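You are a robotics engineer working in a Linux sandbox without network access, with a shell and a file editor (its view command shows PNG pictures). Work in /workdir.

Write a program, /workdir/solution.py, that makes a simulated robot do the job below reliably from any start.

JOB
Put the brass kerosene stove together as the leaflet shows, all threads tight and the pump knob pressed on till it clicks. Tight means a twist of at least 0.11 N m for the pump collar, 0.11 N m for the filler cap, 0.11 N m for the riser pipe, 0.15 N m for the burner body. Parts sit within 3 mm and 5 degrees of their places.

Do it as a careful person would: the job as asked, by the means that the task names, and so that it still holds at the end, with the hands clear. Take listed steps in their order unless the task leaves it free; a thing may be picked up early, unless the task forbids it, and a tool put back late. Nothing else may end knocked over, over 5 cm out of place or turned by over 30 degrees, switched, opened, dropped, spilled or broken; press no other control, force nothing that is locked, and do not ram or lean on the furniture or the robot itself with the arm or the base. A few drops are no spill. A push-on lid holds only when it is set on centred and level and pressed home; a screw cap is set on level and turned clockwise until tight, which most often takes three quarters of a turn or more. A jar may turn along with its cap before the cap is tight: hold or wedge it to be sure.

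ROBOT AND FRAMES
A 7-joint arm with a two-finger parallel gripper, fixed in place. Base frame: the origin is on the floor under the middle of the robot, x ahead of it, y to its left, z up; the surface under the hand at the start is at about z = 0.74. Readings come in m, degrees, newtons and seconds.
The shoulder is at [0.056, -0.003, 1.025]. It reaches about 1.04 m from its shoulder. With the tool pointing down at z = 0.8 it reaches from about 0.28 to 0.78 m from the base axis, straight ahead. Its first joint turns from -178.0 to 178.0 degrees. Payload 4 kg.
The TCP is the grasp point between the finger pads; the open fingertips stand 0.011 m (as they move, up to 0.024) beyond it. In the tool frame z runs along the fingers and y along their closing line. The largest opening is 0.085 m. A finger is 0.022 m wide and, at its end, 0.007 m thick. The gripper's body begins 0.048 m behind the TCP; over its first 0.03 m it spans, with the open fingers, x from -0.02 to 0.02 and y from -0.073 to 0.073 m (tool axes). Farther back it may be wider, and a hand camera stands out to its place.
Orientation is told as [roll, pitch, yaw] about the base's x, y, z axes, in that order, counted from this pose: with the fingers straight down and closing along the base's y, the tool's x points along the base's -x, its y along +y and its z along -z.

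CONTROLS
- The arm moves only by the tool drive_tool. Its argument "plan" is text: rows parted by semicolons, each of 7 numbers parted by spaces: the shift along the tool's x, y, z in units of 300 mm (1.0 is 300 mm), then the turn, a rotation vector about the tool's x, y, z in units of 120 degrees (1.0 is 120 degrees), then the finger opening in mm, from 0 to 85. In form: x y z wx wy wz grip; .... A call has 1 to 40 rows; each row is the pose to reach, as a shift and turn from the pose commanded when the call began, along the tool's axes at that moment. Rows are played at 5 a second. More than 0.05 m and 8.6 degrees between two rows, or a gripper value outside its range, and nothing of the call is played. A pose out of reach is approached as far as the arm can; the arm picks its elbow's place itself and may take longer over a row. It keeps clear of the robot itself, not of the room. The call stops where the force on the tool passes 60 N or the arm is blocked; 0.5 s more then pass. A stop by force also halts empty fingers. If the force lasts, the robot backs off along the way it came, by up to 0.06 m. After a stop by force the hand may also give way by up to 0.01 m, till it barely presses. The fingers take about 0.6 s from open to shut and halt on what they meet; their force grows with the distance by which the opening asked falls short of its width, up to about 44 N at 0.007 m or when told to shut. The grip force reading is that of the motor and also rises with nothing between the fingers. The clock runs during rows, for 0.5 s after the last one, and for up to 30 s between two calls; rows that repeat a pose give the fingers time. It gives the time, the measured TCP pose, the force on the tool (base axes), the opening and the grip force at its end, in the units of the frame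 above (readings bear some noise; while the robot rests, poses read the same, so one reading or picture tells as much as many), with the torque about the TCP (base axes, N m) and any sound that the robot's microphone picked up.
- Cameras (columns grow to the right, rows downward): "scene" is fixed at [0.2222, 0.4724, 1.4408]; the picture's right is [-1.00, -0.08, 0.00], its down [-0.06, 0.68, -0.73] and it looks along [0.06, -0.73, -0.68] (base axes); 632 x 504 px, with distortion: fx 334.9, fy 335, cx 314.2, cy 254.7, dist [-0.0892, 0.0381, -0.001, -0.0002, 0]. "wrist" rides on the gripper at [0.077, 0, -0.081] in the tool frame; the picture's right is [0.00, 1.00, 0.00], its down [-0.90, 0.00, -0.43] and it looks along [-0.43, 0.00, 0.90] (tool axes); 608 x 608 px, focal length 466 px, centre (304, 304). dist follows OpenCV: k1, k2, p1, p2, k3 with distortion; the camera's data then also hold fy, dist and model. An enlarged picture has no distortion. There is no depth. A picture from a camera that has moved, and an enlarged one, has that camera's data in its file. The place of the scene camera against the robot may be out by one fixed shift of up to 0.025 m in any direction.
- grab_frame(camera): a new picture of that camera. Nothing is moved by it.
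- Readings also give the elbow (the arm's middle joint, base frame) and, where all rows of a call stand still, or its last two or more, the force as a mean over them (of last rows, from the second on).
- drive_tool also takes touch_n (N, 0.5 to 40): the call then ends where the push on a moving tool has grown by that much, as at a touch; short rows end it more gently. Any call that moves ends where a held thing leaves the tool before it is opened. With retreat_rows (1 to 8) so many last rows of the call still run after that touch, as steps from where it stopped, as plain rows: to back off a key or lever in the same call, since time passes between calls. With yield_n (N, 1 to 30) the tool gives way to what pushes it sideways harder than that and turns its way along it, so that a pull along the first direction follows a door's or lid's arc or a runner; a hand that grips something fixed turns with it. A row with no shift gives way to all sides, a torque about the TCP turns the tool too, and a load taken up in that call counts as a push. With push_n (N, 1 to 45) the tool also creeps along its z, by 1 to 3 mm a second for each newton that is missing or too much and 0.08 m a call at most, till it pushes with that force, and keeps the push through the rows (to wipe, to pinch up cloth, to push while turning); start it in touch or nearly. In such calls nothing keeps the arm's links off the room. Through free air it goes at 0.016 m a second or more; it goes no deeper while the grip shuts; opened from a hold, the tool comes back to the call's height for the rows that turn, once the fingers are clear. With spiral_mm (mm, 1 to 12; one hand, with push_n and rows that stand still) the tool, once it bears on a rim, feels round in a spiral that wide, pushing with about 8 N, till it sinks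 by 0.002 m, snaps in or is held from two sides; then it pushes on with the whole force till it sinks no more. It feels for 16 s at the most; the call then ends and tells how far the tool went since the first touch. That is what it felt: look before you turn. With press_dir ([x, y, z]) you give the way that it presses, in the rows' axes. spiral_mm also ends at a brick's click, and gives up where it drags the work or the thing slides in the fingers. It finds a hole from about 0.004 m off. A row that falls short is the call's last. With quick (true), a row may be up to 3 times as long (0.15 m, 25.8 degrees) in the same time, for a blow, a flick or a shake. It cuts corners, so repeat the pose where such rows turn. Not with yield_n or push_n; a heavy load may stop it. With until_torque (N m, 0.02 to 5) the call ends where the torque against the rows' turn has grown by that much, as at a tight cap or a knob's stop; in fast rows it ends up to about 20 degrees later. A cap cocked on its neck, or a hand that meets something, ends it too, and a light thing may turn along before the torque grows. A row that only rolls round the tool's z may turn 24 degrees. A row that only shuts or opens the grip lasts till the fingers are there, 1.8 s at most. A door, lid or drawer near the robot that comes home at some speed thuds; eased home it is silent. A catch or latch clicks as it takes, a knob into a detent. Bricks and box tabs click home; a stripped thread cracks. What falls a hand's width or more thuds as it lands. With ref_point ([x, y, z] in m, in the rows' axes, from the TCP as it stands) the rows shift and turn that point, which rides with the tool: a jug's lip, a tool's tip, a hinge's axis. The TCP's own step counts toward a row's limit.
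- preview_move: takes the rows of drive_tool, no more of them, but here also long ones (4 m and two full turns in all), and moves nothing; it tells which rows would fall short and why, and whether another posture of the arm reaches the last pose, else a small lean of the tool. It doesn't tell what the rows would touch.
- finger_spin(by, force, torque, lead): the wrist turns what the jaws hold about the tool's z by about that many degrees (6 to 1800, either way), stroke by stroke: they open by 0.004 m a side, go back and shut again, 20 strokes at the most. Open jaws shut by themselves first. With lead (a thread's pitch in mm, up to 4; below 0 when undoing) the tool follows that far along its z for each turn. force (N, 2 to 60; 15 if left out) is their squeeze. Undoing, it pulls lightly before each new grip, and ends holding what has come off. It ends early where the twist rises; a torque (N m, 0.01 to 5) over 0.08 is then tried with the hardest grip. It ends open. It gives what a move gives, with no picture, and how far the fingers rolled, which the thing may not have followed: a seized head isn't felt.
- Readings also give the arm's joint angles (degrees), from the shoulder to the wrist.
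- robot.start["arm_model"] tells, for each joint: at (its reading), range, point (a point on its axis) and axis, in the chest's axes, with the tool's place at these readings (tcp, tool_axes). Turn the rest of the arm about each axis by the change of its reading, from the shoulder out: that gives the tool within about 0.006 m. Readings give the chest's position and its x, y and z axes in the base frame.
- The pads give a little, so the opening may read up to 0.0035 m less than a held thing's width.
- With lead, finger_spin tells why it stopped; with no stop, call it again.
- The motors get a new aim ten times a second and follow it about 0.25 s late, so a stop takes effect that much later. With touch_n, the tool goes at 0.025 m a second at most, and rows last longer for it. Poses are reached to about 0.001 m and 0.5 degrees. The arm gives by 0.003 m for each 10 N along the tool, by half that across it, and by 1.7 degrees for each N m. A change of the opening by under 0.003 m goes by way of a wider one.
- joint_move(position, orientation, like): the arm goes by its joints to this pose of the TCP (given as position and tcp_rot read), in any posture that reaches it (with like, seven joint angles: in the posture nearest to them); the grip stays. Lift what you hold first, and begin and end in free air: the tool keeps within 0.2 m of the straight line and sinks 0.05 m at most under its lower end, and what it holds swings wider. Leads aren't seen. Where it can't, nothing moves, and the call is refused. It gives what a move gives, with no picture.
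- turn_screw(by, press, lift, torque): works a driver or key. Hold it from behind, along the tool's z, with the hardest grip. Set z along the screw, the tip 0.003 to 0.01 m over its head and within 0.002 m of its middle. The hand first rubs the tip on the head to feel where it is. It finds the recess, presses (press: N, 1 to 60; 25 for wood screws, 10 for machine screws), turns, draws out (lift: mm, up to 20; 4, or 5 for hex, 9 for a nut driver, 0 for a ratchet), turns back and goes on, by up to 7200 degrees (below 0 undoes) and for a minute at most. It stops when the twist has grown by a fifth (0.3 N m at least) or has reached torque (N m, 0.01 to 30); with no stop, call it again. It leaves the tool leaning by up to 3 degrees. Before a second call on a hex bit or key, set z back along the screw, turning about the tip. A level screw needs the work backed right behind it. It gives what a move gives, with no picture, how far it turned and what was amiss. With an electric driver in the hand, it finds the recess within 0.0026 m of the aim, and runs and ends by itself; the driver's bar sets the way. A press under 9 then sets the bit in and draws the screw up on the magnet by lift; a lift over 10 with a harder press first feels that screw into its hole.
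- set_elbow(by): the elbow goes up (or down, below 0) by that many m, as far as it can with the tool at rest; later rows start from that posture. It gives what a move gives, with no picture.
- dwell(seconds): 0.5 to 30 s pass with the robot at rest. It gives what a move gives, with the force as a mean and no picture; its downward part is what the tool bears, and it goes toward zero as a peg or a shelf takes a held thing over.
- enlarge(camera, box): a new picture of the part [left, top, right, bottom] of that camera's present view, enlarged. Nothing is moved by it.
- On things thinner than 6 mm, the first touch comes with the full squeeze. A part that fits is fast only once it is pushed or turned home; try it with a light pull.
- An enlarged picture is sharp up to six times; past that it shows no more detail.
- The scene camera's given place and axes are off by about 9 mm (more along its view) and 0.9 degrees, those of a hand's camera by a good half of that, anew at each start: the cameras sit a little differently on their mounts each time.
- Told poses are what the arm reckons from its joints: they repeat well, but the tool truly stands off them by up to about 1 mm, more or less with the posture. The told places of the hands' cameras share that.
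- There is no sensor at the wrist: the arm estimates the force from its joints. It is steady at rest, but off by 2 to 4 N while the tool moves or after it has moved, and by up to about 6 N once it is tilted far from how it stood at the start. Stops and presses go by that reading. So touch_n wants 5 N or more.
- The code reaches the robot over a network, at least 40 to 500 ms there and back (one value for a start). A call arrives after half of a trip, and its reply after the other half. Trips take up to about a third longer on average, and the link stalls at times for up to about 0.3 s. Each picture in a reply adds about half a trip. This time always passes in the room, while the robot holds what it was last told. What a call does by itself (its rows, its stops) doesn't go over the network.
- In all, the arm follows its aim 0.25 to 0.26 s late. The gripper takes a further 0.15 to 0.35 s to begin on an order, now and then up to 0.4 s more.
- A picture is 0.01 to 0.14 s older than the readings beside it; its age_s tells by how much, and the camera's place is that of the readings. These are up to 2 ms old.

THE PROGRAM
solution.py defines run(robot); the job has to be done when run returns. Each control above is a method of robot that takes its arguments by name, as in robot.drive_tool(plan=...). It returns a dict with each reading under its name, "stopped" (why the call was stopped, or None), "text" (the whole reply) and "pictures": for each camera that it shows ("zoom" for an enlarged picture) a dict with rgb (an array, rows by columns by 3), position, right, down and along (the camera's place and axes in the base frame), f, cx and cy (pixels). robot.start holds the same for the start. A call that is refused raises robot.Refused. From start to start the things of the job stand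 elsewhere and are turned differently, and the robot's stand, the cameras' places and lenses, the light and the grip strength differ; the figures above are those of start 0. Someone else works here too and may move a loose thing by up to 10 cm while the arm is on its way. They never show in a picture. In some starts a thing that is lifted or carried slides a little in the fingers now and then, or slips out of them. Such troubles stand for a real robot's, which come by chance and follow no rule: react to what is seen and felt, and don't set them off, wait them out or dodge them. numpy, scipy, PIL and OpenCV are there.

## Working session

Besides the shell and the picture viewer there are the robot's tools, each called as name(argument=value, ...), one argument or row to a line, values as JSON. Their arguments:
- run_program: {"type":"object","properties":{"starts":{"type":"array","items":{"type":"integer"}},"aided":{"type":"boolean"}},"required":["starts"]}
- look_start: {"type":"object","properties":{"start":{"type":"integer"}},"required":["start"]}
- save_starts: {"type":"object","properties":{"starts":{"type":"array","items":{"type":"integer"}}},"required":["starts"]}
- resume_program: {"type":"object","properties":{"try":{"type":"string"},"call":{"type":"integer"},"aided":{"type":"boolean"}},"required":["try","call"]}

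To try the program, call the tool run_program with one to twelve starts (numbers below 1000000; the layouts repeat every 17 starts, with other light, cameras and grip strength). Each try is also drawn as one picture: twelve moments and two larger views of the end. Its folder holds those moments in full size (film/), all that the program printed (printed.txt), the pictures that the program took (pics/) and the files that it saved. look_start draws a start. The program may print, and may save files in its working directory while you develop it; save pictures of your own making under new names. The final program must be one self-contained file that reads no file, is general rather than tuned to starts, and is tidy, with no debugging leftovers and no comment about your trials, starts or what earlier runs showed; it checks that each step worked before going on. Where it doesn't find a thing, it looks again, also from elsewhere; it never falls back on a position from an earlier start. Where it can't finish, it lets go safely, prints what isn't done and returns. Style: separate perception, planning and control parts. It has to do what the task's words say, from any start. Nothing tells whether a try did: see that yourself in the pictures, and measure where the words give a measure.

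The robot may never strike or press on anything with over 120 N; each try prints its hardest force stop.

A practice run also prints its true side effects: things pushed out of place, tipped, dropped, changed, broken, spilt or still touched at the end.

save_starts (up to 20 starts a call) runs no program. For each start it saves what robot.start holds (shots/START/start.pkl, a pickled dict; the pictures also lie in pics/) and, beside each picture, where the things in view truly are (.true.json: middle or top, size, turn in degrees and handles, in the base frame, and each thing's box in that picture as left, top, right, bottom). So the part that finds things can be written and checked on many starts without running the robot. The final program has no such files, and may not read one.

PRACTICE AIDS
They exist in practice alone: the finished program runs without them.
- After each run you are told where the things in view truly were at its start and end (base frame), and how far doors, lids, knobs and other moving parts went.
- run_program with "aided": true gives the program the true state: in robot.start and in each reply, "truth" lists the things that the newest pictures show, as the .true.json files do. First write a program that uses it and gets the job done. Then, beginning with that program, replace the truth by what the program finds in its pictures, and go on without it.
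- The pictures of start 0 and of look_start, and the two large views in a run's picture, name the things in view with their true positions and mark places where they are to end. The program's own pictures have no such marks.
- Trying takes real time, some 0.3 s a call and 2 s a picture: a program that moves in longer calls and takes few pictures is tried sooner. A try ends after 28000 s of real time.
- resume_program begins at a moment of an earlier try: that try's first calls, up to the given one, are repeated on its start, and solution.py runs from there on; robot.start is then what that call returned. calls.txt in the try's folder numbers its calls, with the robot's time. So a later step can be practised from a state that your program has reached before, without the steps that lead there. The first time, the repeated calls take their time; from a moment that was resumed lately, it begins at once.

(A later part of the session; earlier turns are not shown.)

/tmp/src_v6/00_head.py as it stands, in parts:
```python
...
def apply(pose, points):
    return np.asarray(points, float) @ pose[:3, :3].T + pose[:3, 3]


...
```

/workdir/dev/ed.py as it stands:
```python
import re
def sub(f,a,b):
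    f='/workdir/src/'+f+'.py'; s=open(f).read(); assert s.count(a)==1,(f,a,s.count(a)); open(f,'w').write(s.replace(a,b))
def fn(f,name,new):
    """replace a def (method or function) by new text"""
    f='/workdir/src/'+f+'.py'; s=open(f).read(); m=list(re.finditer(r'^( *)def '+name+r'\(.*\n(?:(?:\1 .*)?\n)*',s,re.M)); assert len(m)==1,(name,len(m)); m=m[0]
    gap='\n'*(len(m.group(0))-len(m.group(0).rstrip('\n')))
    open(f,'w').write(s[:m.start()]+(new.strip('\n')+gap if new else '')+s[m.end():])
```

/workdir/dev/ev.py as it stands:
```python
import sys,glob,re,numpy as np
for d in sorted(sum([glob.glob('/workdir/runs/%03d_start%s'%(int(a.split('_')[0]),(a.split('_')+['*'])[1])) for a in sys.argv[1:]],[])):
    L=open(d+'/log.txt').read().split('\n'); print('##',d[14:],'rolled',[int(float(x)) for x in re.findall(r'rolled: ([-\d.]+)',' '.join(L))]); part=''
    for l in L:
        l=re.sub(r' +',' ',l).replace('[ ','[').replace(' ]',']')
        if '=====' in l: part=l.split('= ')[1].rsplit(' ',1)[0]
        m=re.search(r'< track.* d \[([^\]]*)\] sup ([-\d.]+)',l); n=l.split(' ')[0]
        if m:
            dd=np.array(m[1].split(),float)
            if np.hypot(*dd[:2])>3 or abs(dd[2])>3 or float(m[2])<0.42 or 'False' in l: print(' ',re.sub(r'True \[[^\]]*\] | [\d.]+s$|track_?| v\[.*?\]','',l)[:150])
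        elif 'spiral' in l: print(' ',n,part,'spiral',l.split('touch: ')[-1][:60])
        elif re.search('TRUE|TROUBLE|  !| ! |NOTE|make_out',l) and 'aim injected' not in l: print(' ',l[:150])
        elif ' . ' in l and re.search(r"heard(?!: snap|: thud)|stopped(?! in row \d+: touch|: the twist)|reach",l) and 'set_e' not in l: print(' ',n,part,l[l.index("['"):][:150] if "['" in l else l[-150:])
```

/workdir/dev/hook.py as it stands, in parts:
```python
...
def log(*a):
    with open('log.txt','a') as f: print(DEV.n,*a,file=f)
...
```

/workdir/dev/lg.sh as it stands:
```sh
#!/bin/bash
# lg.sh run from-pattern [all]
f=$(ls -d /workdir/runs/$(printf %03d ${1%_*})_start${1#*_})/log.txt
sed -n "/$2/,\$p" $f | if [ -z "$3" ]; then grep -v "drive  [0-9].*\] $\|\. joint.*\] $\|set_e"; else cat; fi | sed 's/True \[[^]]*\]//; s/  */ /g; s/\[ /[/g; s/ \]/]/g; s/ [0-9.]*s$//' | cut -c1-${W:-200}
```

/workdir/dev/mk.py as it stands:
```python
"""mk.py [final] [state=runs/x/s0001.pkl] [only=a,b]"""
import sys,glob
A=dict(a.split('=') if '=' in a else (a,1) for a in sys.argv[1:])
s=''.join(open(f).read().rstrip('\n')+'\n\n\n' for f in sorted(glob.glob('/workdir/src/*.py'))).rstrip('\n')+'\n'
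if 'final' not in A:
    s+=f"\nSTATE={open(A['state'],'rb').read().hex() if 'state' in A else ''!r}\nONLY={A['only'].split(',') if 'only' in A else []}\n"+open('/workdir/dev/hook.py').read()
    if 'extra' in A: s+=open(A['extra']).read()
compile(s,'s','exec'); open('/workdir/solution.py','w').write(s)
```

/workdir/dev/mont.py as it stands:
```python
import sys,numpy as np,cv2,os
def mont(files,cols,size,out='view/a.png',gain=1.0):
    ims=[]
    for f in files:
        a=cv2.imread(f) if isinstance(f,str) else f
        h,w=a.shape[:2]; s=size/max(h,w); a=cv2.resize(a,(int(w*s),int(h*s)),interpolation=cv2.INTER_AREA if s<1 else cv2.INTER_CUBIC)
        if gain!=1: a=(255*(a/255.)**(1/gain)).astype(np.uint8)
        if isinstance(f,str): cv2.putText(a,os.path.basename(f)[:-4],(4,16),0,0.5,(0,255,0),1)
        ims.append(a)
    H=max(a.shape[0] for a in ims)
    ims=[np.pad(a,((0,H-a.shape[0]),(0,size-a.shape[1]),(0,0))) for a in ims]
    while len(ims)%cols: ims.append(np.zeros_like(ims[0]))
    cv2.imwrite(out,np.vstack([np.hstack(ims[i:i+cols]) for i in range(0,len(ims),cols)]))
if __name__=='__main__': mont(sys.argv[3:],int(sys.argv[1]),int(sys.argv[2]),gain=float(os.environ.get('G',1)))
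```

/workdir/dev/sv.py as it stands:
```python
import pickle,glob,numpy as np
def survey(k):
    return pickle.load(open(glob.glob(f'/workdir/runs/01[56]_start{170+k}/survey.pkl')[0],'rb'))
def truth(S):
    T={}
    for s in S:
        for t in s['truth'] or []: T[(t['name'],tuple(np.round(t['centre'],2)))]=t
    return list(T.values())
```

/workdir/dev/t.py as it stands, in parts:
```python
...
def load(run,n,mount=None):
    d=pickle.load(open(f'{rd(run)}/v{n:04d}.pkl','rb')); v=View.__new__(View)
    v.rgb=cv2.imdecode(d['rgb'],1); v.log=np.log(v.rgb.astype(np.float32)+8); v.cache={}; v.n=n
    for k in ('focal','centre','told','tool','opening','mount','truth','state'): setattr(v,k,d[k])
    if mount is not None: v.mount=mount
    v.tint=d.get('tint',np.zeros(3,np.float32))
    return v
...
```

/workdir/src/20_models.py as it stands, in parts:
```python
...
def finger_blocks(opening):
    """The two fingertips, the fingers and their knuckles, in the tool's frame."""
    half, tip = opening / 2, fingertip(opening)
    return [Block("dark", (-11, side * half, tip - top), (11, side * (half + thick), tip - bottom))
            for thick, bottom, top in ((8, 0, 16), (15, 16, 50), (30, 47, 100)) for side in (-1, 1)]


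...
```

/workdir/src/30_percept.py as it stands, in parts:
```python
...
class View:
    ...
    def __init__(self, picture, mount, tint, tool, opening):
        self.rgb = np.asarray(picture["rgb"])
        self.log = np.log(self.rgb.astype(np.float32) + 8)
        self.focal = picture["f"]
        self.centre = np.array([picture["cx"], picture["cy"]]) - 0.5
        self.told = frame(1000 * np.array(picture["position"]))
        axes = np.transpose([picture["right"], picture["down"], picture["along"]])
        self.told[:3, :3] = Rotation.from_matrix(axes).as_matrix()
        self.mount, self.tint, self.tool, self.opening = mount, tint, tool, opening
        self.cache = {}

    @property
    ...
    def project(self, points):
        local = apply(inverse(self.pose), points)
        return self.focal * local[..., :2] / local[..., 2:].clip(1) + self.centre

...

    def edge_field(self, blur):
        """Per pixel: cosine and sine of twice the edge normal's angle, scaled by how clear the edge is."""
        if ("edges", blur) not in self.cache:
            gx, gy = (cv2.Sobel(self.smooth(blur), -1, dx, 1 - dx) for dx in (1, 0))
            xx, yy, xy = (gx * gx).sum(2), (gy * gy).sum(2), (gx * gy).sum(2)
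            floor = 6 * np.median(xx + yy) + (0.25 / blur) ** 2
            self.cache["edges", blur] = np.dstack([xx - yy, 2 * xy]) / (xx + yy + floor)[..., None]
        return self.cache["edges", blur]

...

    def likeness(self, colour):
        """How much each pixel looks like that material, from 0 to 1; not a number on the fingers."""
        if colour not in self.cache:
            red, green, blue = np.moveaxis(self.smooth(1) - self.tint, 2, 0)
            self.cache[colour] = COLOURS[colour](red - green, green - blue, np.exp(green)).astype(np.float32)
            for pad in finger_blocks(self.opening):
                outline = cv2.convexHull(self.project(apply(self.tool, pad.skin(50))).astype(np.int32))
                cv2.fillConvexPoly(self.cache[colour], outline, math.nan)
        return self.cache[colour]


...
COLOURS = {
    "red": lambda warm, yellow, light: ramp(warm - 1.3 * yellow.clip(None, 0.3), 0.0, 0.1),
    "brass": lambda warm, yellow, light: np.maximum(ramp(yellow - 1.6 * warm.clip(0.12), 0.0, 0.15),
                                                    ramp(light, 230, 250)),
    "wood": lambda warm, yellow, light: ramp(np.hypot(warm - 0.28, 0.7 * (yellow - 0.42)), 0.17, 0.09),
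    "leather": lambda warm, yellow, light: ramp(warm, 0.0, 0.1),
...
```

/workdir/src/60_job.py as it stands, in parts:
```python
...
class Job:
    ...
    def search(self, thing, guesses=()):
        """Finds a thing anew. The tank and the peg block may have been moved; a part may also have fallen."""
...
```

run_program(
  starts=[207,208,209,210,211,212,213,214],
)

```text
start 207: the simulator could not run this start; take another

start 208: the program ran to its end; ended at 988 s after 319 calls; force stops 0; side effects: none; picture: runs/035_start208/film.png
truly, at the start (base frame, m): stove tank middle [0.558, 0.236, 0.803], turned 141.0 degrees; pump rod middle [0.424, 0.383, 0.79], turned -57.0 degrees; spirit cup middle [0.531, 0.041, 0.747], turned -28.0 degrees; burner thimble middle [0.892, 0.043, 0.748], turned 52.0 degrees; flame cap middle [0.228, 0.472, 0.752], turned 152.0 degrees; wind shield middle [0.291, 0.329, 0.765], turned 73.0 degrees; stove leg middle [0.399, 0.421, 0.835], turned -57.0 degrees; stove leg middle [0.375, 0.459, 0.835], turned -57.0 degrees; stove leg middle [0.35, 0.496, 0.835], turned -57.0 degrees; pan ring middle [0.802, 0.161, 0.75], turned 132.0 degrees; filler cap middle [0.633, 0.397, 0.75], turned -102.0 degrees; riser pipe middle [0.449, 0.346, 0.809], turned -57.0 degrees; pump collar middle [0.709, -0.064, 0.748], turned 126.0 degrees; burner body middle [0.644, -0.001, 0.761], turned 111.0 degrees; pump knob middle [0.607, 0.082, 0.753], turned -133.0 degrees; peg block middle [0.399, 0.421, 0.764], turned 123.0 degrees
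truly, at the end (base frame, m): stove tank middle [0.559, 0.236, 0.803], turned 142.0 degrees; spirit cup middle [0.551, 0.227, 0.867], turned 31.0 degrees; flame cap middle [0.552, 0.227, 0.908], turned 103.0 degrees; wind shield middle [0.551, 0.226, 0.895], turned 53.0 degrees; stove leg middle [0.61, 0.301, 0.851], turned -69.0 degrees; stove leg middle [0.459, 0.241, 0.851], turned -83.0 degrees; stove leg middle [0.586, 0.14, 0.851], turned -108.0 degrees; pan ring middle [0.558, 0.235, 0.937], turned 142.0 degrees; filler cap middle [0.609, 0.219, 0.826], turned -109.0 degrees; pump collar middle [0.53, 0.281, 0.863], turned 172.0 degrees; burner body middle [0.551, 0.227, 0.885], turned 106.0 degrees; pump knob middle [0.53, 0.282, 0.9], turned -41.0 degrees; peg block middle [0.399, 0.421, 0.764], turned 123.0 degrees
The stove is put together.

start 209: the program ran to its end; ended at 1085 s after 340 calls; force stops 0; side effects: none; picture: runs/035_start209/film.png
truly, at the start (base frame, m): stove tank middle [0.476, 0.278, 0.803], turned -45.0 degrees; pump rod middle [0.356, 0.455, 0.79], turned -39.0 degrees; spirit cup middle [0.498, 0.478, 0.747], turned 156.0 degrees; burner thimble middle [0.574, 0.153, 0.748], turned -63.0 degrees; flame cap middle [0.4, 0.567, 0.752], turned 126.0 degrees; wind shield middle [0.242, 0.428, 0.765], turned -175.0 degrees; stove leg middle [0.321, 0.483, 0.835], turned -39.0 degrees; stove leg middle [0.286, 0.512, 0.835], turned -39.0 degrees; stove leg middle [0.252, 0.541, 0.835], turned -39.0 degrees; pan ring middle [0.867, 0.206, 0.75], turned -45.0 degrees; filler cap middle [0.441, 0.129, 0.75], turned 166.0 degrees; riser pipe middle [0.391, 0.426, 0.809], turned -39.0 degrees; pump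 collar middle [0.324, 0.348, 0.748], turned 129.0 degrees; burner body middle [0.642, 0.362, 0.761], turned -122.0 degrees; pump knob middle [0.642, 0.017, 0.753], turned -40.0 degrees; peg block middle [0.321, 0.483, 0.764], turned 141.0 degrees
truly, at the end (base frame, m): stove tank middle [0.476, 0.278, 0.803], turned -45.0 degrees; pump rod middle [0.5, 0.229, 0.853], turned -116.0 degrees; flame cap middle [0.484, 0.286, 0.908], turned 101.0 degrees; wind shield middle [0.484, 0.286, 0.895], turned 130.0 degrees; stove leg middle [0.418, 0.219, 0.851], turned -66.0 degrees; stove leg middle [0.575, 0.261, 0.851], turned -76.0 degrees; stove leg middle [0.46, 0.377, 0.851], turned -64.0 degrees; pan ring middle [0.494, 0.282, 0.937], turned 75.0 degrees; filler cap middle [0.428, 0.301, 0.826], turned -168.0 degrees; pump collar middle [0.499, 0.23, 0.863], turned 106.0 degrees; burner body middle [0.484, 0.286, 0.885], turned -143.0 degrees; pump knob middle [0.5, 0.229, 0.9], turned 35.0 degrees; peg block middle [0.32, 0.483, 0.764], turned 140.0 degrees
The stove is put together.

start 210: the program ran to its end; ended at 1036 s after 339 calls; force stops 0; side effects: none; picture: runs/035_start210/film.png
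truly, at the start (base frame, m): stove tank middle [0.324, 0.336, 0.803], turned -42.0 degrees; pump rod middle [0.186, 0.528, 0.79], turned -18.0 degrees; spirit cup middle [0.493, 0.389, 0.747], turned 142.0 degrees; burner thimble middle [0.433, 0.103, 0.748], turned 38.0 degrees; flame cap middle [0.073, 0.409, 0.752], turned -48.0 degrees; wind shield middle [0.355, 0.571, 0.765], turned -159.0 degrees; stove leg middle [0.144, 0.542, 0.835], turned -18.0 degrees; stove leg middle [0.101, 0.556, 0.835], turned -18.0 degrees; stove leg middle [0.058, 0.57, 0.835], turned -18.0 degrees; pan ring middle [0.759, 0.335, 0.75], turned -160.0 degrees; filler cap middle [0.474, 0.265, 0.75], turned -167.0 degrees; riser pipe middle [0.229, 0.513, 0.809], turned -18.0 degrees; pump collar middle [0.489, 0.095, 0.748], turned -50.0 degrees; burner body middle [0.602, 0.112, 0.761], turned -122.0 degrees; pump knob middle [0.365, 0.127, 0.753], turned 62.0 degrees
truly, at the end (base frame, m): stove tank middle [0.324, 0.336, 0.803], turned -42.0 degrees; spirit cup middle [0.332, 0.345, 0.867], turned 163.0 degrees; flame cap middle [0.333, 0.345, 0.908], turned -90.0 degrees; wind shield middle [0.332, 0.344, 0.895], turned -166.0 degrees; stove leg middle [0.269, 0.274, 0.851], turned -52.0 degrees; stove leg middle [0.424, 0.325, 0.851], turned -62.0 degrees; stove leg middle [0.302, 0.434, 0.851], turned -51.0 degrees; pan ring middle [0.325, 0.338, 0.937], turned -42.0 degrees; filler cap middle [0.275, 0.356, 0.826], turned -121.0 degrees; pump collar middle [0.35, 0.29, 0.863], turned -12.0 degrees; burner body middle [0.332, 0.345, 0.885], turned -97.0 degrees; pump knob middle [0.351, 0.289, 0.9], turned 120.0 degrees; peg block middle [0.144, 0.542, 0.764],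 turned 162.0 degrees
The stove is put together.

start 211: the program ran to its end; ended at 945 s after 309 calls; force stops 0; side effects: none; picture: runs/035_start211/film.png
truly, at the start (base frame, m): stove tank middle [0.469, -0.203, 0.803], turned -87.0 degrees; pump rod middle [0.565, 0.0, 0.79], turned -82.0 degrees; spirit cup middle [0.352, -0.384, 0.747], turned 119.0 degrees; burner thimble middle [0.418, -0.635, 0.748], turned -51.0 degrees; flame cap middle [0.402, 0.028, 0.752], turned -86.0 degrees; wind shield middle [0.305, -0.155, 0.765], turned -105.0 degrees; stove leg middle [0.559, 0.044, 0.835], turned -82.0 degrees; stove leg middle [0.552, 0.089, 0.835], turned -82.0 degrees; stove leg middle [0.546, 0.134, 0.835], turned -82.0 degrees; pan ring middle [0.575, -0.518, 0.75], turned -89.0 degrees; filler cap middle [0.326, -0.477, 0.75], turned 133.0 degrees; riser pipe middle [0.571, -0.045, 0.809], turned -82.0 degrees; pump collar middle [0.605, -0.261, 0.748], turned 151.0 degrees; burner body middle [0.488, -0.383, 0.761], turned -160.0 degrees; pump knob middle [0.249, -0.363, 0.753], turned 36.0 degrees
truly, at the end (base frame, m): stove tank middle [0.469, -0.203, 0.803], turned -87.0 degrees; spirit cup middle [0.481, -0.203, 0.867], turned -177.0 degrees; flame cap middle [0.481, -0.203, 0.908], turned -112.0 degrees; wind shield middle [0.481, -0.203, 0.895], turned -102.0 degrees; stove leg middle [0.386, -0.208, 0.851], turned -127.0 degrees; stove leg middle [0.531, -0.281, 0.851], turned -117.0 degrees; stove leg middle [0.522, -0.119, 0.851], turned -118.0 degrees; pan ring middle [0.47, -0.203, 0.937], turned -87.0 degrees; filler cap middle [0.448, -0.154, 0.826], turned 165.0 degrees; riser pipe middle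 [0.48, -0.203, 0.844], turned -84.0 degrees; pump collar middle [0.454, -0.254, 0.863], turned 144.0 degrees; burner body middle [0.48, -0.203, 0.885], turned -169.0 degrees; pump knob middle [0.454, -0.255, 0.9], turned 11.0 degrees; peg block middle [0.558, 0.044, 0.764], turned 98.0 degrees; leaflet middle [0.768, -0.099, 0.873], turned -96.0 degrees
The stove is put together.

start 212: the program ran to its end; ended at 1100 s after 350 calls; force stops 0; side effects: none; picture: runs/035_start212/film.png
truly, at the start (base frame, m): stove tank middle [0.344, -0.245, 0.803], turned -145.0 degrees; pump rod middle [0.396, -0.025, 0.79], turned -76.0 degrees; spirit cup middle [0.389, -0.611, 0.747], turned 52.0 degrees; burner thimble middle [0.329, -0.531, 0.748], turned -7.0 degrees; flame cap middle [0.597, -0.069, 0.752], turned -118.0 degrees; wind shield middle [0.506, -0.061, 0.765], turned -7.0 degrees; stove leg middle [0.385, 0.019, 0.835], turned -76.0 degrees; stove leg middle [0.374, 0.063, 0.835], turned -76.0 degrees; stove leg middle [0.363, 0.106, 0.835], turned -76.0 degrees; pan ring middle [0.684, -0.555, 0.75], turned 146.0 degrees; filler cap middle [0.581, -0.382, 0.75], turned 109.0 degrees; riser pipe middle [0.407, -0.068, 0.809], turned -76.0 degrees; pump collar middle [0.378, -0.464, 0.748], turned 137.0 degrees; burner body middle [0.562, -0.303, 0.761], turned -173.0 degrees; pump knob middle [0.449, -0.489, 0.753], turned 156.0 degrees
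truly, at the end (base frame, m): stove tank middle [0.343, -0.244, 0.803], turned -145.0 degrees; spirit cup middle [0.35, -0.254, 0.867], turned 67.0 degrees; flame cap middle [0.35, -0.254, 0.908], turned -153.0 degrees; wind shield middle [0.35, -0.254, 0.895], turned -42.0 degrees; stove leg middle [0.296, -0.176, 0.851], turned -115.0 degrees; stove leg middle [0.309, -0.339, 0.851], turned -145.0 degrees; stove leg middle [0.443, -0.246, 0.851], turned -136.0 degrees; pan ring middle [0.345, -0.246, 0.937], turned -146.0 degrees; filler cap middle [0.375, -0.201, 0.826], turned 114.0 degrees; pump collar middle [0.292, -0.259, 0.863], turned 151.0 degrees; burner body middle [0.35, -0.254, 0.885], turned 146.0 degrees; pump knob middle [0.291, -0.259, 0.9], turned -178.0 degrees; peg block middle [0.385, 0.019, 0.764], turned 104.0 degrees
Trouble with the burner thimble: the fingers missed the burner thimble.
The stove is put together.

start 213: the simulator could not run this start; take another

start 214: the program ran to its end; ended at 984 s after 336 calls; force stops 0; side effects: none; picture: runs/035_start214/film.png
truly, at the start (base frame, m): stove tank middle [0.417, 0.278, 0.803], turned -144.0 degrees; pump rod middle [0.286, 0.54, 0.79], turned -45.0 degrees; spirit cup middle [0.529, -0.003, 0.747], turned -83.0 degrees; burner thimble middle [0.558, 0.112, 0.748], turned -149.0 degrees; flame cap middle [0.148, 0.44, 0.752], turned 1.0 degrees; wind shield middle [0.345, 0.622, 0.765], turned -114.0 degrees; stove leg middle [0.254, 0.572, 0.835], turned -45.0 degrees; stove leg middle [0.223, 0.604, 0.835], turned -45.0 degrees; stove leg middle [0.191, 0.636, 0.835], turned -45.0 degrees; pan ring middle [0.778, 0.249, 0.75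], turned 104.0 degrees; filler cap middle [0.541, 0.403, 0.75], turned 122.0 degrees; riser pipe middle [0.317, 0.507, 0.809], turned -45.0 degrees; pump collar middle [0.471, 0.092, 0.748], turned 174.0 degrees; burner body middle [0.478, 0.47, 0.761], turned -162.0 degrees; pump knob middle [0.64, 0.052, 0.753], turned 109.0 degrees; peg block middle [0.254, 0.572, 0.764], turned 135.0 degrees
truly, at the end (base frame, m): stove tank middle [0.416, 0.278, 0.803], turned -144.0 degrees; spirit cup middle [0.424, 0.269, 0.867], turned -47.0 degrees; flame cap middle [0.424, 0.269, 0.908], turned -42.0 degrees; wind shield middle [0.423, 0.269, 0.895], turned -154.0 degrees; stove leg middle [0.368, 0.345, 0.851], turned -74.0 degrees; stove leg middle [0.385, 0.183, 0.851], turned -89.0 degrees; stove leg middle [0.517, 0.278, 0.851], turned -84.0 degrees; pan ring middle [0.433, 0.27, 0.937], turned 96.0 degrees; filler cap middle [0.447, 0.322, 0.826], turned 120.0 degrees; riser pipe middle [0.423, 0.269, 0.844], turned -84.0 degrees; pump collar middle [0.365, 0.263, 0.863], turned -156.0 degrees; burner body middle [0.423, 0.269, 0.885], turned 160.0 degrees; pump knob middle [0.365, 0.263, 0.9], turned 135.0 degrees; peg block middle [0.254, 0.572, 0.764], turned 134.0 degrees
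The stove is put together.
```

```bash
cd /workdir; ls runs | grep 035; ls runs/035_start207 runs/035_start213 2>&1 | head -20; python3 dev/ev.py 35 2>&1 | cut -c1-200 | head -60; W=150 dev/lg.sh 35_212 "===== burner thimble" all | head -14; df -h /workdir | tail -1
```

```text
035_start207
035_start208
035_start209
035_start210
035_start211
035_start212
035_start213
035_start214
runs/035_start207:
log.txt
pics
printed.txt
solution.py
v0004.pkl
v0006.pkl
v0008.pkl
v0010.pkl
v0012.pkl
v0014.pkl
v0016.pkl
v0018.pkl
v0020.pkl
v0022.pkl
v0024.pkl
v0026.pkl
v0028.pkl
v0030.pkl
v0032.pkl
## 035_start207 rolled []
## 035_start208 rolled [900, 155, 910, 143, 910, 143, 910, 180]
  2 ! the robot refused joint_move: it found no way there; nothing moved
  214 wind shield spiral [-0.0011, -0.0013, -0.0041]', 'stopped in row 5: it sank and
## 035_start209 rolled [920, 142, 920, 143, 920, 143, 920, 187]
  2 ! the robot refused joint_move: it found no way there; nothing moved
  41 <  filler cap False [438.7 129.6 740.] d [0. 0. 0.] sup 0.00
  58 < make_out filler cap 0.79 [479. 88. 750.] [53, 55, 58]
## 035_start210 rolled [940, 140, 930, 143, 940, 133, 930, 144]
  229 <  pump knob False [367.4 126.8 740.] d [0. 0. 0.] sup 0.00
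  243 < make_out pump knob 0.61 [464. 143. 754.] [239, 241, 243]
  332 < held pan ring d [2.1 -3.2 -2.1] sup 0.51
## 035_start211 rolled [930, 158, 930, 143, 930, 165, 930, 144]
  172 < held burner thimble d [3. -1.9 0.4] sup 0.75
## 035_start212 rolled [940, 119, 940, 119, 960, 119, 940, 143]
  173 TROUBLE in grasp the fingers missed the burner thimble
  182 < make_out burner thimble 0.00 [328. -533. 735.] [178, 180, 182]
  196 < make_out burner thimble 0.76 [416. -498. 748.] [192, 194, 196]
  255 wind shield spiral [-0.0006, 0.0006, 0.0002]', 'stopped in row 5: it sank and b
## 035_start213 rolled [940, 119]
## 035_start214 rolled [920, 143, 930, 144, 940, 143, 930, 143]
  3 ! the robot refused joint_move: it found no way there; nothing moved
  165 <  burner thimble False [559. 110.2 740.] d [0. 0. 0.] sup -0.00
  180 < make_out burner thimble 0.78 [592. 198. 748.] [176, 178, 180]
164 ===== burner thimble 1059
164 > put_on burner thimble
164 > fetch burner thimble
164 > approach burner thimble
165 . set_e {'by': 0.2} 678.9 [350.3 -254.1 949.1] [0.2 0. -9.4] F [0.4 -1.1 0.2] w 49.6 j [30. -137.] ['out of reach, approached as far as the arm ca
166 . drive 683.4 [329. -529.6 815.8] [0.2 -0.1 120.1] F [1.5 -3. 1.9] w 46.2 j [-3. 1.] 
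168 < track burner thimble d [-0.1 0.6 0.] sup 0.77 v[167, 168]
168 > grasp burner thimble
169 . drive 686.3 [329.5 -529. 801.2] [-0.5 0.1 120.1] F [0.4 -2.1 2.5] w 46.2 j [-3. 2.] 
170 . drive {'touch_n': 10} 689.0 [329.2 -530.2 765.8] [0.3 0.1 120.] F [0.8 -0.6 1.3] w 46.2 j [-2. 1.] 
171 . drive 690.4 [329.4 -530.2 766.1] [0.2 0.2 120.] F [0.7 -0.9 1.5] w 46.2 j [-2. 1.] 
172 . drive 691.7 [329.5 -528.9 766.] [0.2 0.2 120.1] F [0. -1.8 0.1] w 46.2 j [-2. 1.] 
173 . drive 693.5 [329.5 -529. 766.1] [0.2 0.2 120.] F [0. -1.7 0.] w 0.0 j [-2. 1.] 
173 TROUBLE in grasp the fingers missed the burner thimble
/dev/vda        252G  8.1G   74G  10% /
```

```bash
cd /workdir && for r in 207 213; do tail -8 runs/035_start$r/log.txt | cut -c1-200; cat runs/035_start$r/printed.txt; ls -la --time-style=full-iso runs/035_start$r | awk '{print $7,$9}' | sort | sed -n '2p;$p'; ls runs/035_start$r/pics | tail -2; done; for r in 208 209 210 211 212 214; do ls -la --time-style=full-iso runs/035_start$r | awk '{print $7,$9}' | sort | sed -n '2p;$p' | tr '\n' ' '; echo; done; free -m
```

```text
27    . drive  51.7 [ 569.  -106.8 1035.5] [  0.1  -0.2 168.4] F [-0.2 -1.2 -0.5] w 85.1 j [-3. -1.] 
29    . drive  55.8 [ 474.3  -22.9 1037. ] [  0.2  -0.2 -72. ] F [ 0.3 -0.8  0.4] w 85.1 j [-33. 101.] 
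30 > look_round 
31    . drive  57.5 [488.7 -67.4 937.3] [ -0.1   0.  -72.1] F [ 0.1 -0.9 -1. ] w 85.1 j [-30. 103.] 
33    . drive  61.6 [523.2 -96.6 937.1] [  0.   -0.2 168.4] F [ 0.7 -1.2 -0.4] w 85.1 j [1. 1.] 
35    . drive  65.9 [ 479.4 -112.1  938.1] [ 0.1 -0.4 47.8] F [ 0.  -0.3 -0.8] w 85.1 j [  31. -103.] 
36  < find leaflet True [755.5  44.1 740. ] d [0.3 0.3 0. ]   1.5s
36  < find peg block True [479.7 185.7 740. ] d [0.3 0.  0. ]   0.9s
00:13:11.748753511 ..
00:14:14.664755810 log.txt
045_wrist.json
045_wrist.png
69    . drive {'touch_n': 10} 208.0 [400.2 -20.7 821.4] [  0.1   0.2 152.5] F [ 1.8 -0.3  0.9] w 46.7 j [-10. -34.] 
70    . drive  209.1 [400.  -19.8 821.3] [  0.1   0.2 152.5] F [ 1.6 -0.4  0.6] w 46.7 j [-10. -34.] 
71    . drive  210.1 [400.  -19.8 821.3] [  0.1   0.2 152.4] F [ 1.3 -0.2  0.6] w 46.7 j [-10. -34.] 
72    . drive  211.5 [399.8 -20.3 821.4] [  0.1   0.2 152.5] F [1.4 0.5 0.6] w 23.2 j [-10. -34.] 
73    . drive  213.6 [399.8 -20.8 880.6] [  0.1   0.2 152.5] F [-0.3 -0.1 -3.9] w 23.2 j [-12. -30.] 
73 > insert riser pipe
73 > aim riser pipe
74    . drive  216.5 [ 305.4 -183.2  937.2] [  0.2  -0.3 143. ] F [ 0.3  2.4 -2.7] w 23.2 j [-0. -0.] 
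00:11:07.900745877 solution.py
00:24:06.356777436 log.txt
084_zoom.json
084_zoom.png
00:00:00.000000000 calls.txt 00:34:30.048800232 . 
00:00:00.000000000 calls.txt 00:36:07.744803802 . 
00:00:00.000000000 calls.txt 00:36:42.560805075 . 
00:00:00.000000000 calls.txt 00:34:36.040800451 . 
00:00:00.000000000 calls.txt 00:34:39.584800580 . 
00:00:00.000000000 calls.txt 00:34:24.260800020 . 
               total        used        free      shared  buff/cache   available
Mem:            3984         349        3504          13         357        3635
Swap:              0           0           0
```

```bash
cd /workdir && dmesg 2>/dev/null | tail -8 | cut -c1-220; cat dev/a7.py | head -30; cat dev/surv.py; for r in 208 209 210 211 212 214; do ls -la --time-style=full-iso runs/035_start$r/v00* | awk '{print substr($7,1,8)}' | sed -n '1p;17p;18p;19p' | tr '\n' ' '; echo; done;  ls -la --time-style=full-iso runs/035_start213/v00* | awk '{print substr($7,1,8)}' | tr '\n' ' '
```

```text
exec(open('/workdir/dev/t.py').read()); exec(open('/workdir/dev/surv.py').read())
for name in all_surveys()[int(sys.argv[1])::2]:
    V,p,TR=get_survey(name); sc=Scene(); sc.tank.pose=p; sc.find_rest(ColourMap(V,origin(p),560)); out=''
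    for t in sc.parts:
        if t.pose is None: out+=f' {t.name}:MISSING'; continue
        if t.name=='stove leg': continue
        e=length((t.middle()-np.array(TR[t.name]['centre'])*1000)[:2])
        if e>(25 if t.period else 4): out+=f' {t.name}:e{e:.0f}'
    print(name,out,end='; ',flush=True)
# all saved surveys: name -> (views, tank pose, truth by name)
def all_surveys():
    names=[str(k) for k in range(17)]
    for d in sorted(glob.glob('/workdir/runs/0*_start*')):
        if glob.glob(d+'/s0*.pkl') and os.path.exists(d+'/log.txt') and '> survey' in open(d+'/log.txt').read(300): names.append('%d_%s'%(int(d[14:17]),d.split('start')[1]))
    return names
def get_survey(name):
    V,p,T=_get(name); t=np.median([v.cast() for v in V],0).astype(np.float32)
    for v in V: v.tint=t
    return V,p,T
def _get(name):
    if '_' not in name:
        k=int(name); S=survey(k); M,p=np.load(f'/workdir/dev/cal/{k}.npy')
        return [View(s['pic'],M,0,s['tool'],s['w']*1000) for s in S],p,{t['name']:t for t in truth(S)}
    d=rd(name); L=open(d+'/log.txt').read().split('\n')
    end=min(int(l.split()[0]) for l in L if '> look_round' in l)
    st=pickle.load(open(sorted(glob.glob(d+'/s0*.pkl'))[0],'rb'))
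    V=[load(name,n,st['mount']) for n in range(end+1) if os.path.exists(f'{d}/v{n:04d}.pkl')]
    return V,st['poses'][0],{n:t[0] for n,t in V[-1].truth.items()}
00:11:12 00:12:19 00:12:20 00:12:29 
00:12:12 00:13:19 00:13:20 00:13:24 
00:13:22 00:14:10 00:24:22 00:24:23 
00:12:41 00:13:26 00:13:43 00:13:44 
00:10:44 00:11:31 00:11:55 00:11:56 
00:10:43 00:11:53 00:11:54 00:12:02 
00:11:17 00:11:21 00:11:23 00:11:26 00:11:29 00:11:30 00:11:32 00:11:34 00:11:36 00:11:38 00:11:41 00:11:53 00:11:56 00:11:59 00:12:01 00:12:04 00:12:08 00:12:24 00:12:25 00:12:36 00:12:37 00:14:05 00:14:06 
```

```bash
cd /workdir && export OMP_NUM_THREADS=1; cat > /tmp/e5.py <<'E'
import sys; sys.path.append('/workdir/dev')
from ed import *
sub('30_percept',"        self.log = np.log(self.rgb.astype(np.float32) + 8)\n","")
sub('30_percept',"        self.cache = {}\n","")
fn('30_percept','smooth','''
    @functools.lru_cache(6)
    def smooth(self, blur):
        """The picture's logarithm, blurred."""
        return cv2.GaussianBlur(np.log(self.rgb + np.float32(8)), (0, 0), blur)
''')
sub('30_percept',"    def edge_field","    @functools.lru_cache(10)\n    def edge_field")
fn('30_percept','edge_field','''
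    def edge_field(self, blur):
        """Per pixel: cosine and sine of twice the edge normal's angle, scaled by how clear the edge is."""
        gx, gy = (cv2.Sobel(self.smooth(blur), -1, dx, 1 - dx) for dx in (1, 0))
        xx, yy, xy = (sum(cv2.split(product)) for product in (gx * gx, gy * gy, gx * gy))
        floor = 6 * np.median(xx + yy) + (0.25 / blur) ** 2
        return np.dstack([xx - yy, 2 * xy]) / (xx + yy + floor)[..., None]
''')
sub('30_percept',"    def likeness","    @functools.lru_cache(12)\n    def likeness")
fn('30_percept','likeness','''
    def likeness(self, colour):
        """How much each pixel looks like that material, from 0 to 1; not a number on the fingers."""
        red, green, blue = (layer - cast for layer, cast in zip(cv2.split(self.smooth(1)), self.tint))
        likeness = COLOURS[colour](red - green, green - blue, np.exp(green)).astype(np.float32)
        for pad in finger_blocks(self.opening):
            outline = cv2.convexHull(self.project(apply(self.tool, pad.corners)).astype(np.int32))
            cv2.fillConvexPoly(likeness, outline, math.nan)
        return likeness
''')
E
python3 /tmp/e5.py; sed -i 's/; v.log=np.log(v.rgb.astype(np.float32)+8); v.cache={}//' dev/t.py; sed -i 's/View(s\[.pic.\],M,0,/View(s["pic"],M,np.zeros(3,np.float32),/' dev/surv.py; python3 -c "import numpy; print(numpy.__version__)"; timeout 300 python3 dev/mem.py 2>&1 | tail -12; sed -i '/v.cache/d' dev/mem.py;  timeout 300 python3 dev/mem.py | tail -3
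```

```text
2.3.5
import peak 96 now 96 t 0.3
views peak 143 now 143 t 0.4
tank peak 209 now 199 t 4.6
10 6 6
cal peak 233 now 219 t 6.2
rest peak 257 now 253 t 15.7
Traceback (most recent call last):
  File "/workdir/dev/mem.py", line 10, in <module>
    print({k:round(sum(v.cache[k].nbytes for v in V+C if k in v.cache)/1e6) for k in {k for v in V+C for k in v.cache}})
                                                                                                              ^^^^^^^
AttributeError: 'View' object has no attribute 'cache'
rest peak 260 now 249 t 15.3
[[551.7, 226.5], [400.0, 420.4], [660.7, 556.7], [633.7, 395.6], [449.4, 345.2], [424.7, 382.8], [710.4, -64.5], [531.7, 41.1], [645.0, -1.8], [893.0, 42.1], [229.1, 471.7], [291.8, 329.0], [608.3, 81.4], [400.0, 420.4], [375.3, 458.0], [350.6, 495.7], [795.7, 153.4]]
freed peak 260 now 249 t 15.3
```

```bash
cd /workdir && cat dev/x3.py; python3 - <<'E'
import re,glob,numpy as np
for f in sorted(glob.glob('runs/0[23]*_start*/log.txt')):
    L=open(f).read().split('\n'); g=None; name=''
    P=lambda l:np.array(re.search(r'\d+\.\d \[([^\]]*)\]',l)[1].split(),float)
    for i,l in enumerate(L):
        if '> grasp' in l: name=l.split('grasp ')[1]; g=None; gi=i
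        if "'touch_n': 10" in l: g=P(l)
        if 'left the tool' in l and g is not None:
            d=P(l)-g; print(f.split('/')[1][1:].replace('start',''),name,'dxy',round(np.hypot(*d[:2])),'dz',round(d[2]),end=' | ')
E
```

```text
# recovery practice: parts are let go once at a random moment of their carry
import random
DROP=float(os.environ.get('DROP',0.5)); _dropped=set(); _travel=Job.travel
def travel(self,goal):
    part,arm=self.held,self.arm
    if part and part not in _dropped:
        _dropped.add(part)
        if random.random()<DROP:
            P=paced([arm.pose,*route(arm.pose,goal,arm.joints[6],arm.width,part,inverse(self.in_hand),self.scene.obstacles(part))],25)[:36]; k=random.randrange(int(len(P)*.75)); P=(P+[P[-1]]*4)[:k+4]
            rows=[(*origin(w)/300,*turn_of(w)/120,0 if i<k else part.width+10) for i,w in enumerate(inverse(arm.pose)@P)]
            arm.call('drive_tool',plan=';'.join(' '.join(f'{x:.6f}' for x in r) for r in rows)); arm.width=0; log('NOTE injected drop',part.name)
            raise Trouble('injected')
    return _travel(self,goal)
Job.travel=travel
_inst=Job.install
def install(self,part,**a):
    if a: return _inst(self,part,**a)
    try: _inst(self,part)
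    except (Trouble,StopIteration) as e:
        log('NOTE GAVE UP',part.name); self.arm.call('grab_frame',camera='scene'); log('NOTE',[(t['centre'],t['tilt']) for t in DEV.truth[part.name]]); self.withdraw(); part.pose=None
        skip={'riser pipe':'spirit cup,burner body,burner thimble,flame cap,wind shield','pump rod':'pump collar,pump knob','spirit cup':'burner body,burner thimble,flame cap,wind shield','burner body':'burner thimble,flame cap','stove leg':'pan ring'}.get(part.name,'').split(',')
        ONLY[:]=[p.name for p in self.scene.parts if p.name not in skip and (not ONLY or p.name in ONLY)]
Job.install=install
_rec=Job.recover; _fails={}
def recover(self,part):
    if _fails.get(part,0)>=1: raise StopIteration
    try: _rec(self,part)
    except Trouble as e:
        _fails[part]=_fails.get(part,0)+("to be seen" in str(e)); raise
Job.recover=recover
25_13 pump collar dxy 1 dz 51 | Traceback (most recent call last):
  File "<stdin>", line 9, in <module>
  File "<stdin>", line 4, in <lambda>
TypeError: 'NoneType' object is not subscriptable
```

```bash
cd /workdir && cat > dev/slips.py <<'E'
import re,glob,numpy as np
n=0
for f in sorted(glob.glob('/workdir/runs/0[2-9]*_start*/log.txt')):
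    L=open(f).read().split('\n'); g=None; name=''; n+=1
    P=lambda l:np.array(re.search(r'\d+\.\d \[([^\]]*)\]',l)[1].split(),float)
    for i,l in enumerate(L):
        if '> grasp' in l: name=l.split('grasp ')[1]; g=None; gi=i
        if "'touch_n': 10" in l: g=P(l)
        if 'left the tool' in l and g is not None and ' . ' in l:
            d=P(l)-g; print(f.split('/')[3][1:].replace('start',''),name,'dxy',round(np.hypot(*d[:2])),'dz',round(d[2]),end=' | ')
print(n)
E
python3 dev/slips.py
```

```text
25_13 pump collar dxy 1 dz 51 | 25_13 pump knob dxy 262 dz 184 | 25_4 burner thimble dxy 262 dz 150 | 25_4 burner thimble dxy 418 dz 26 | 26_10 filler cap dxy 1 dz 50 | 26_10 flame cap dxy 112 dz 107 | 26_11 pan ring dxy 1 dz 52 | 26_7 pump rod dxy 0 dz 51 | 28_21 stove leg dxy 1 dz 31 | 28_26 spirit cup dxy 0 dz 50 | 28_26 spirit cup dxy 0 dz 50 | 28_26 pan ring dxy 116 dz 174 | 29_44 pump knob dxy 198 dz 157 | 29_46 stove leg dxy 334 dz 135 | 29_46 stove leg dxy 1 dz 50 | 31_49 filler cap dxy 1 dz 51 | 32_68 stove leg dxy 2 dz 13 | 32_68 stove leg dxy 0 dz 18 | 32_80 stove leg dxy 1 dz 51 | 34_204 wind shield dxy 0 dz 51 | 34_205 filler cap dxy 126 dz 146 | 34_205 pump rod dxy 0 dz 57 | 34_205 stove leg dxy 1 dz 89 | 58
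```

```bash
cd /workdir && python3 dev/mk.py extra=dev/x3.py
```

```text
(no output)
```

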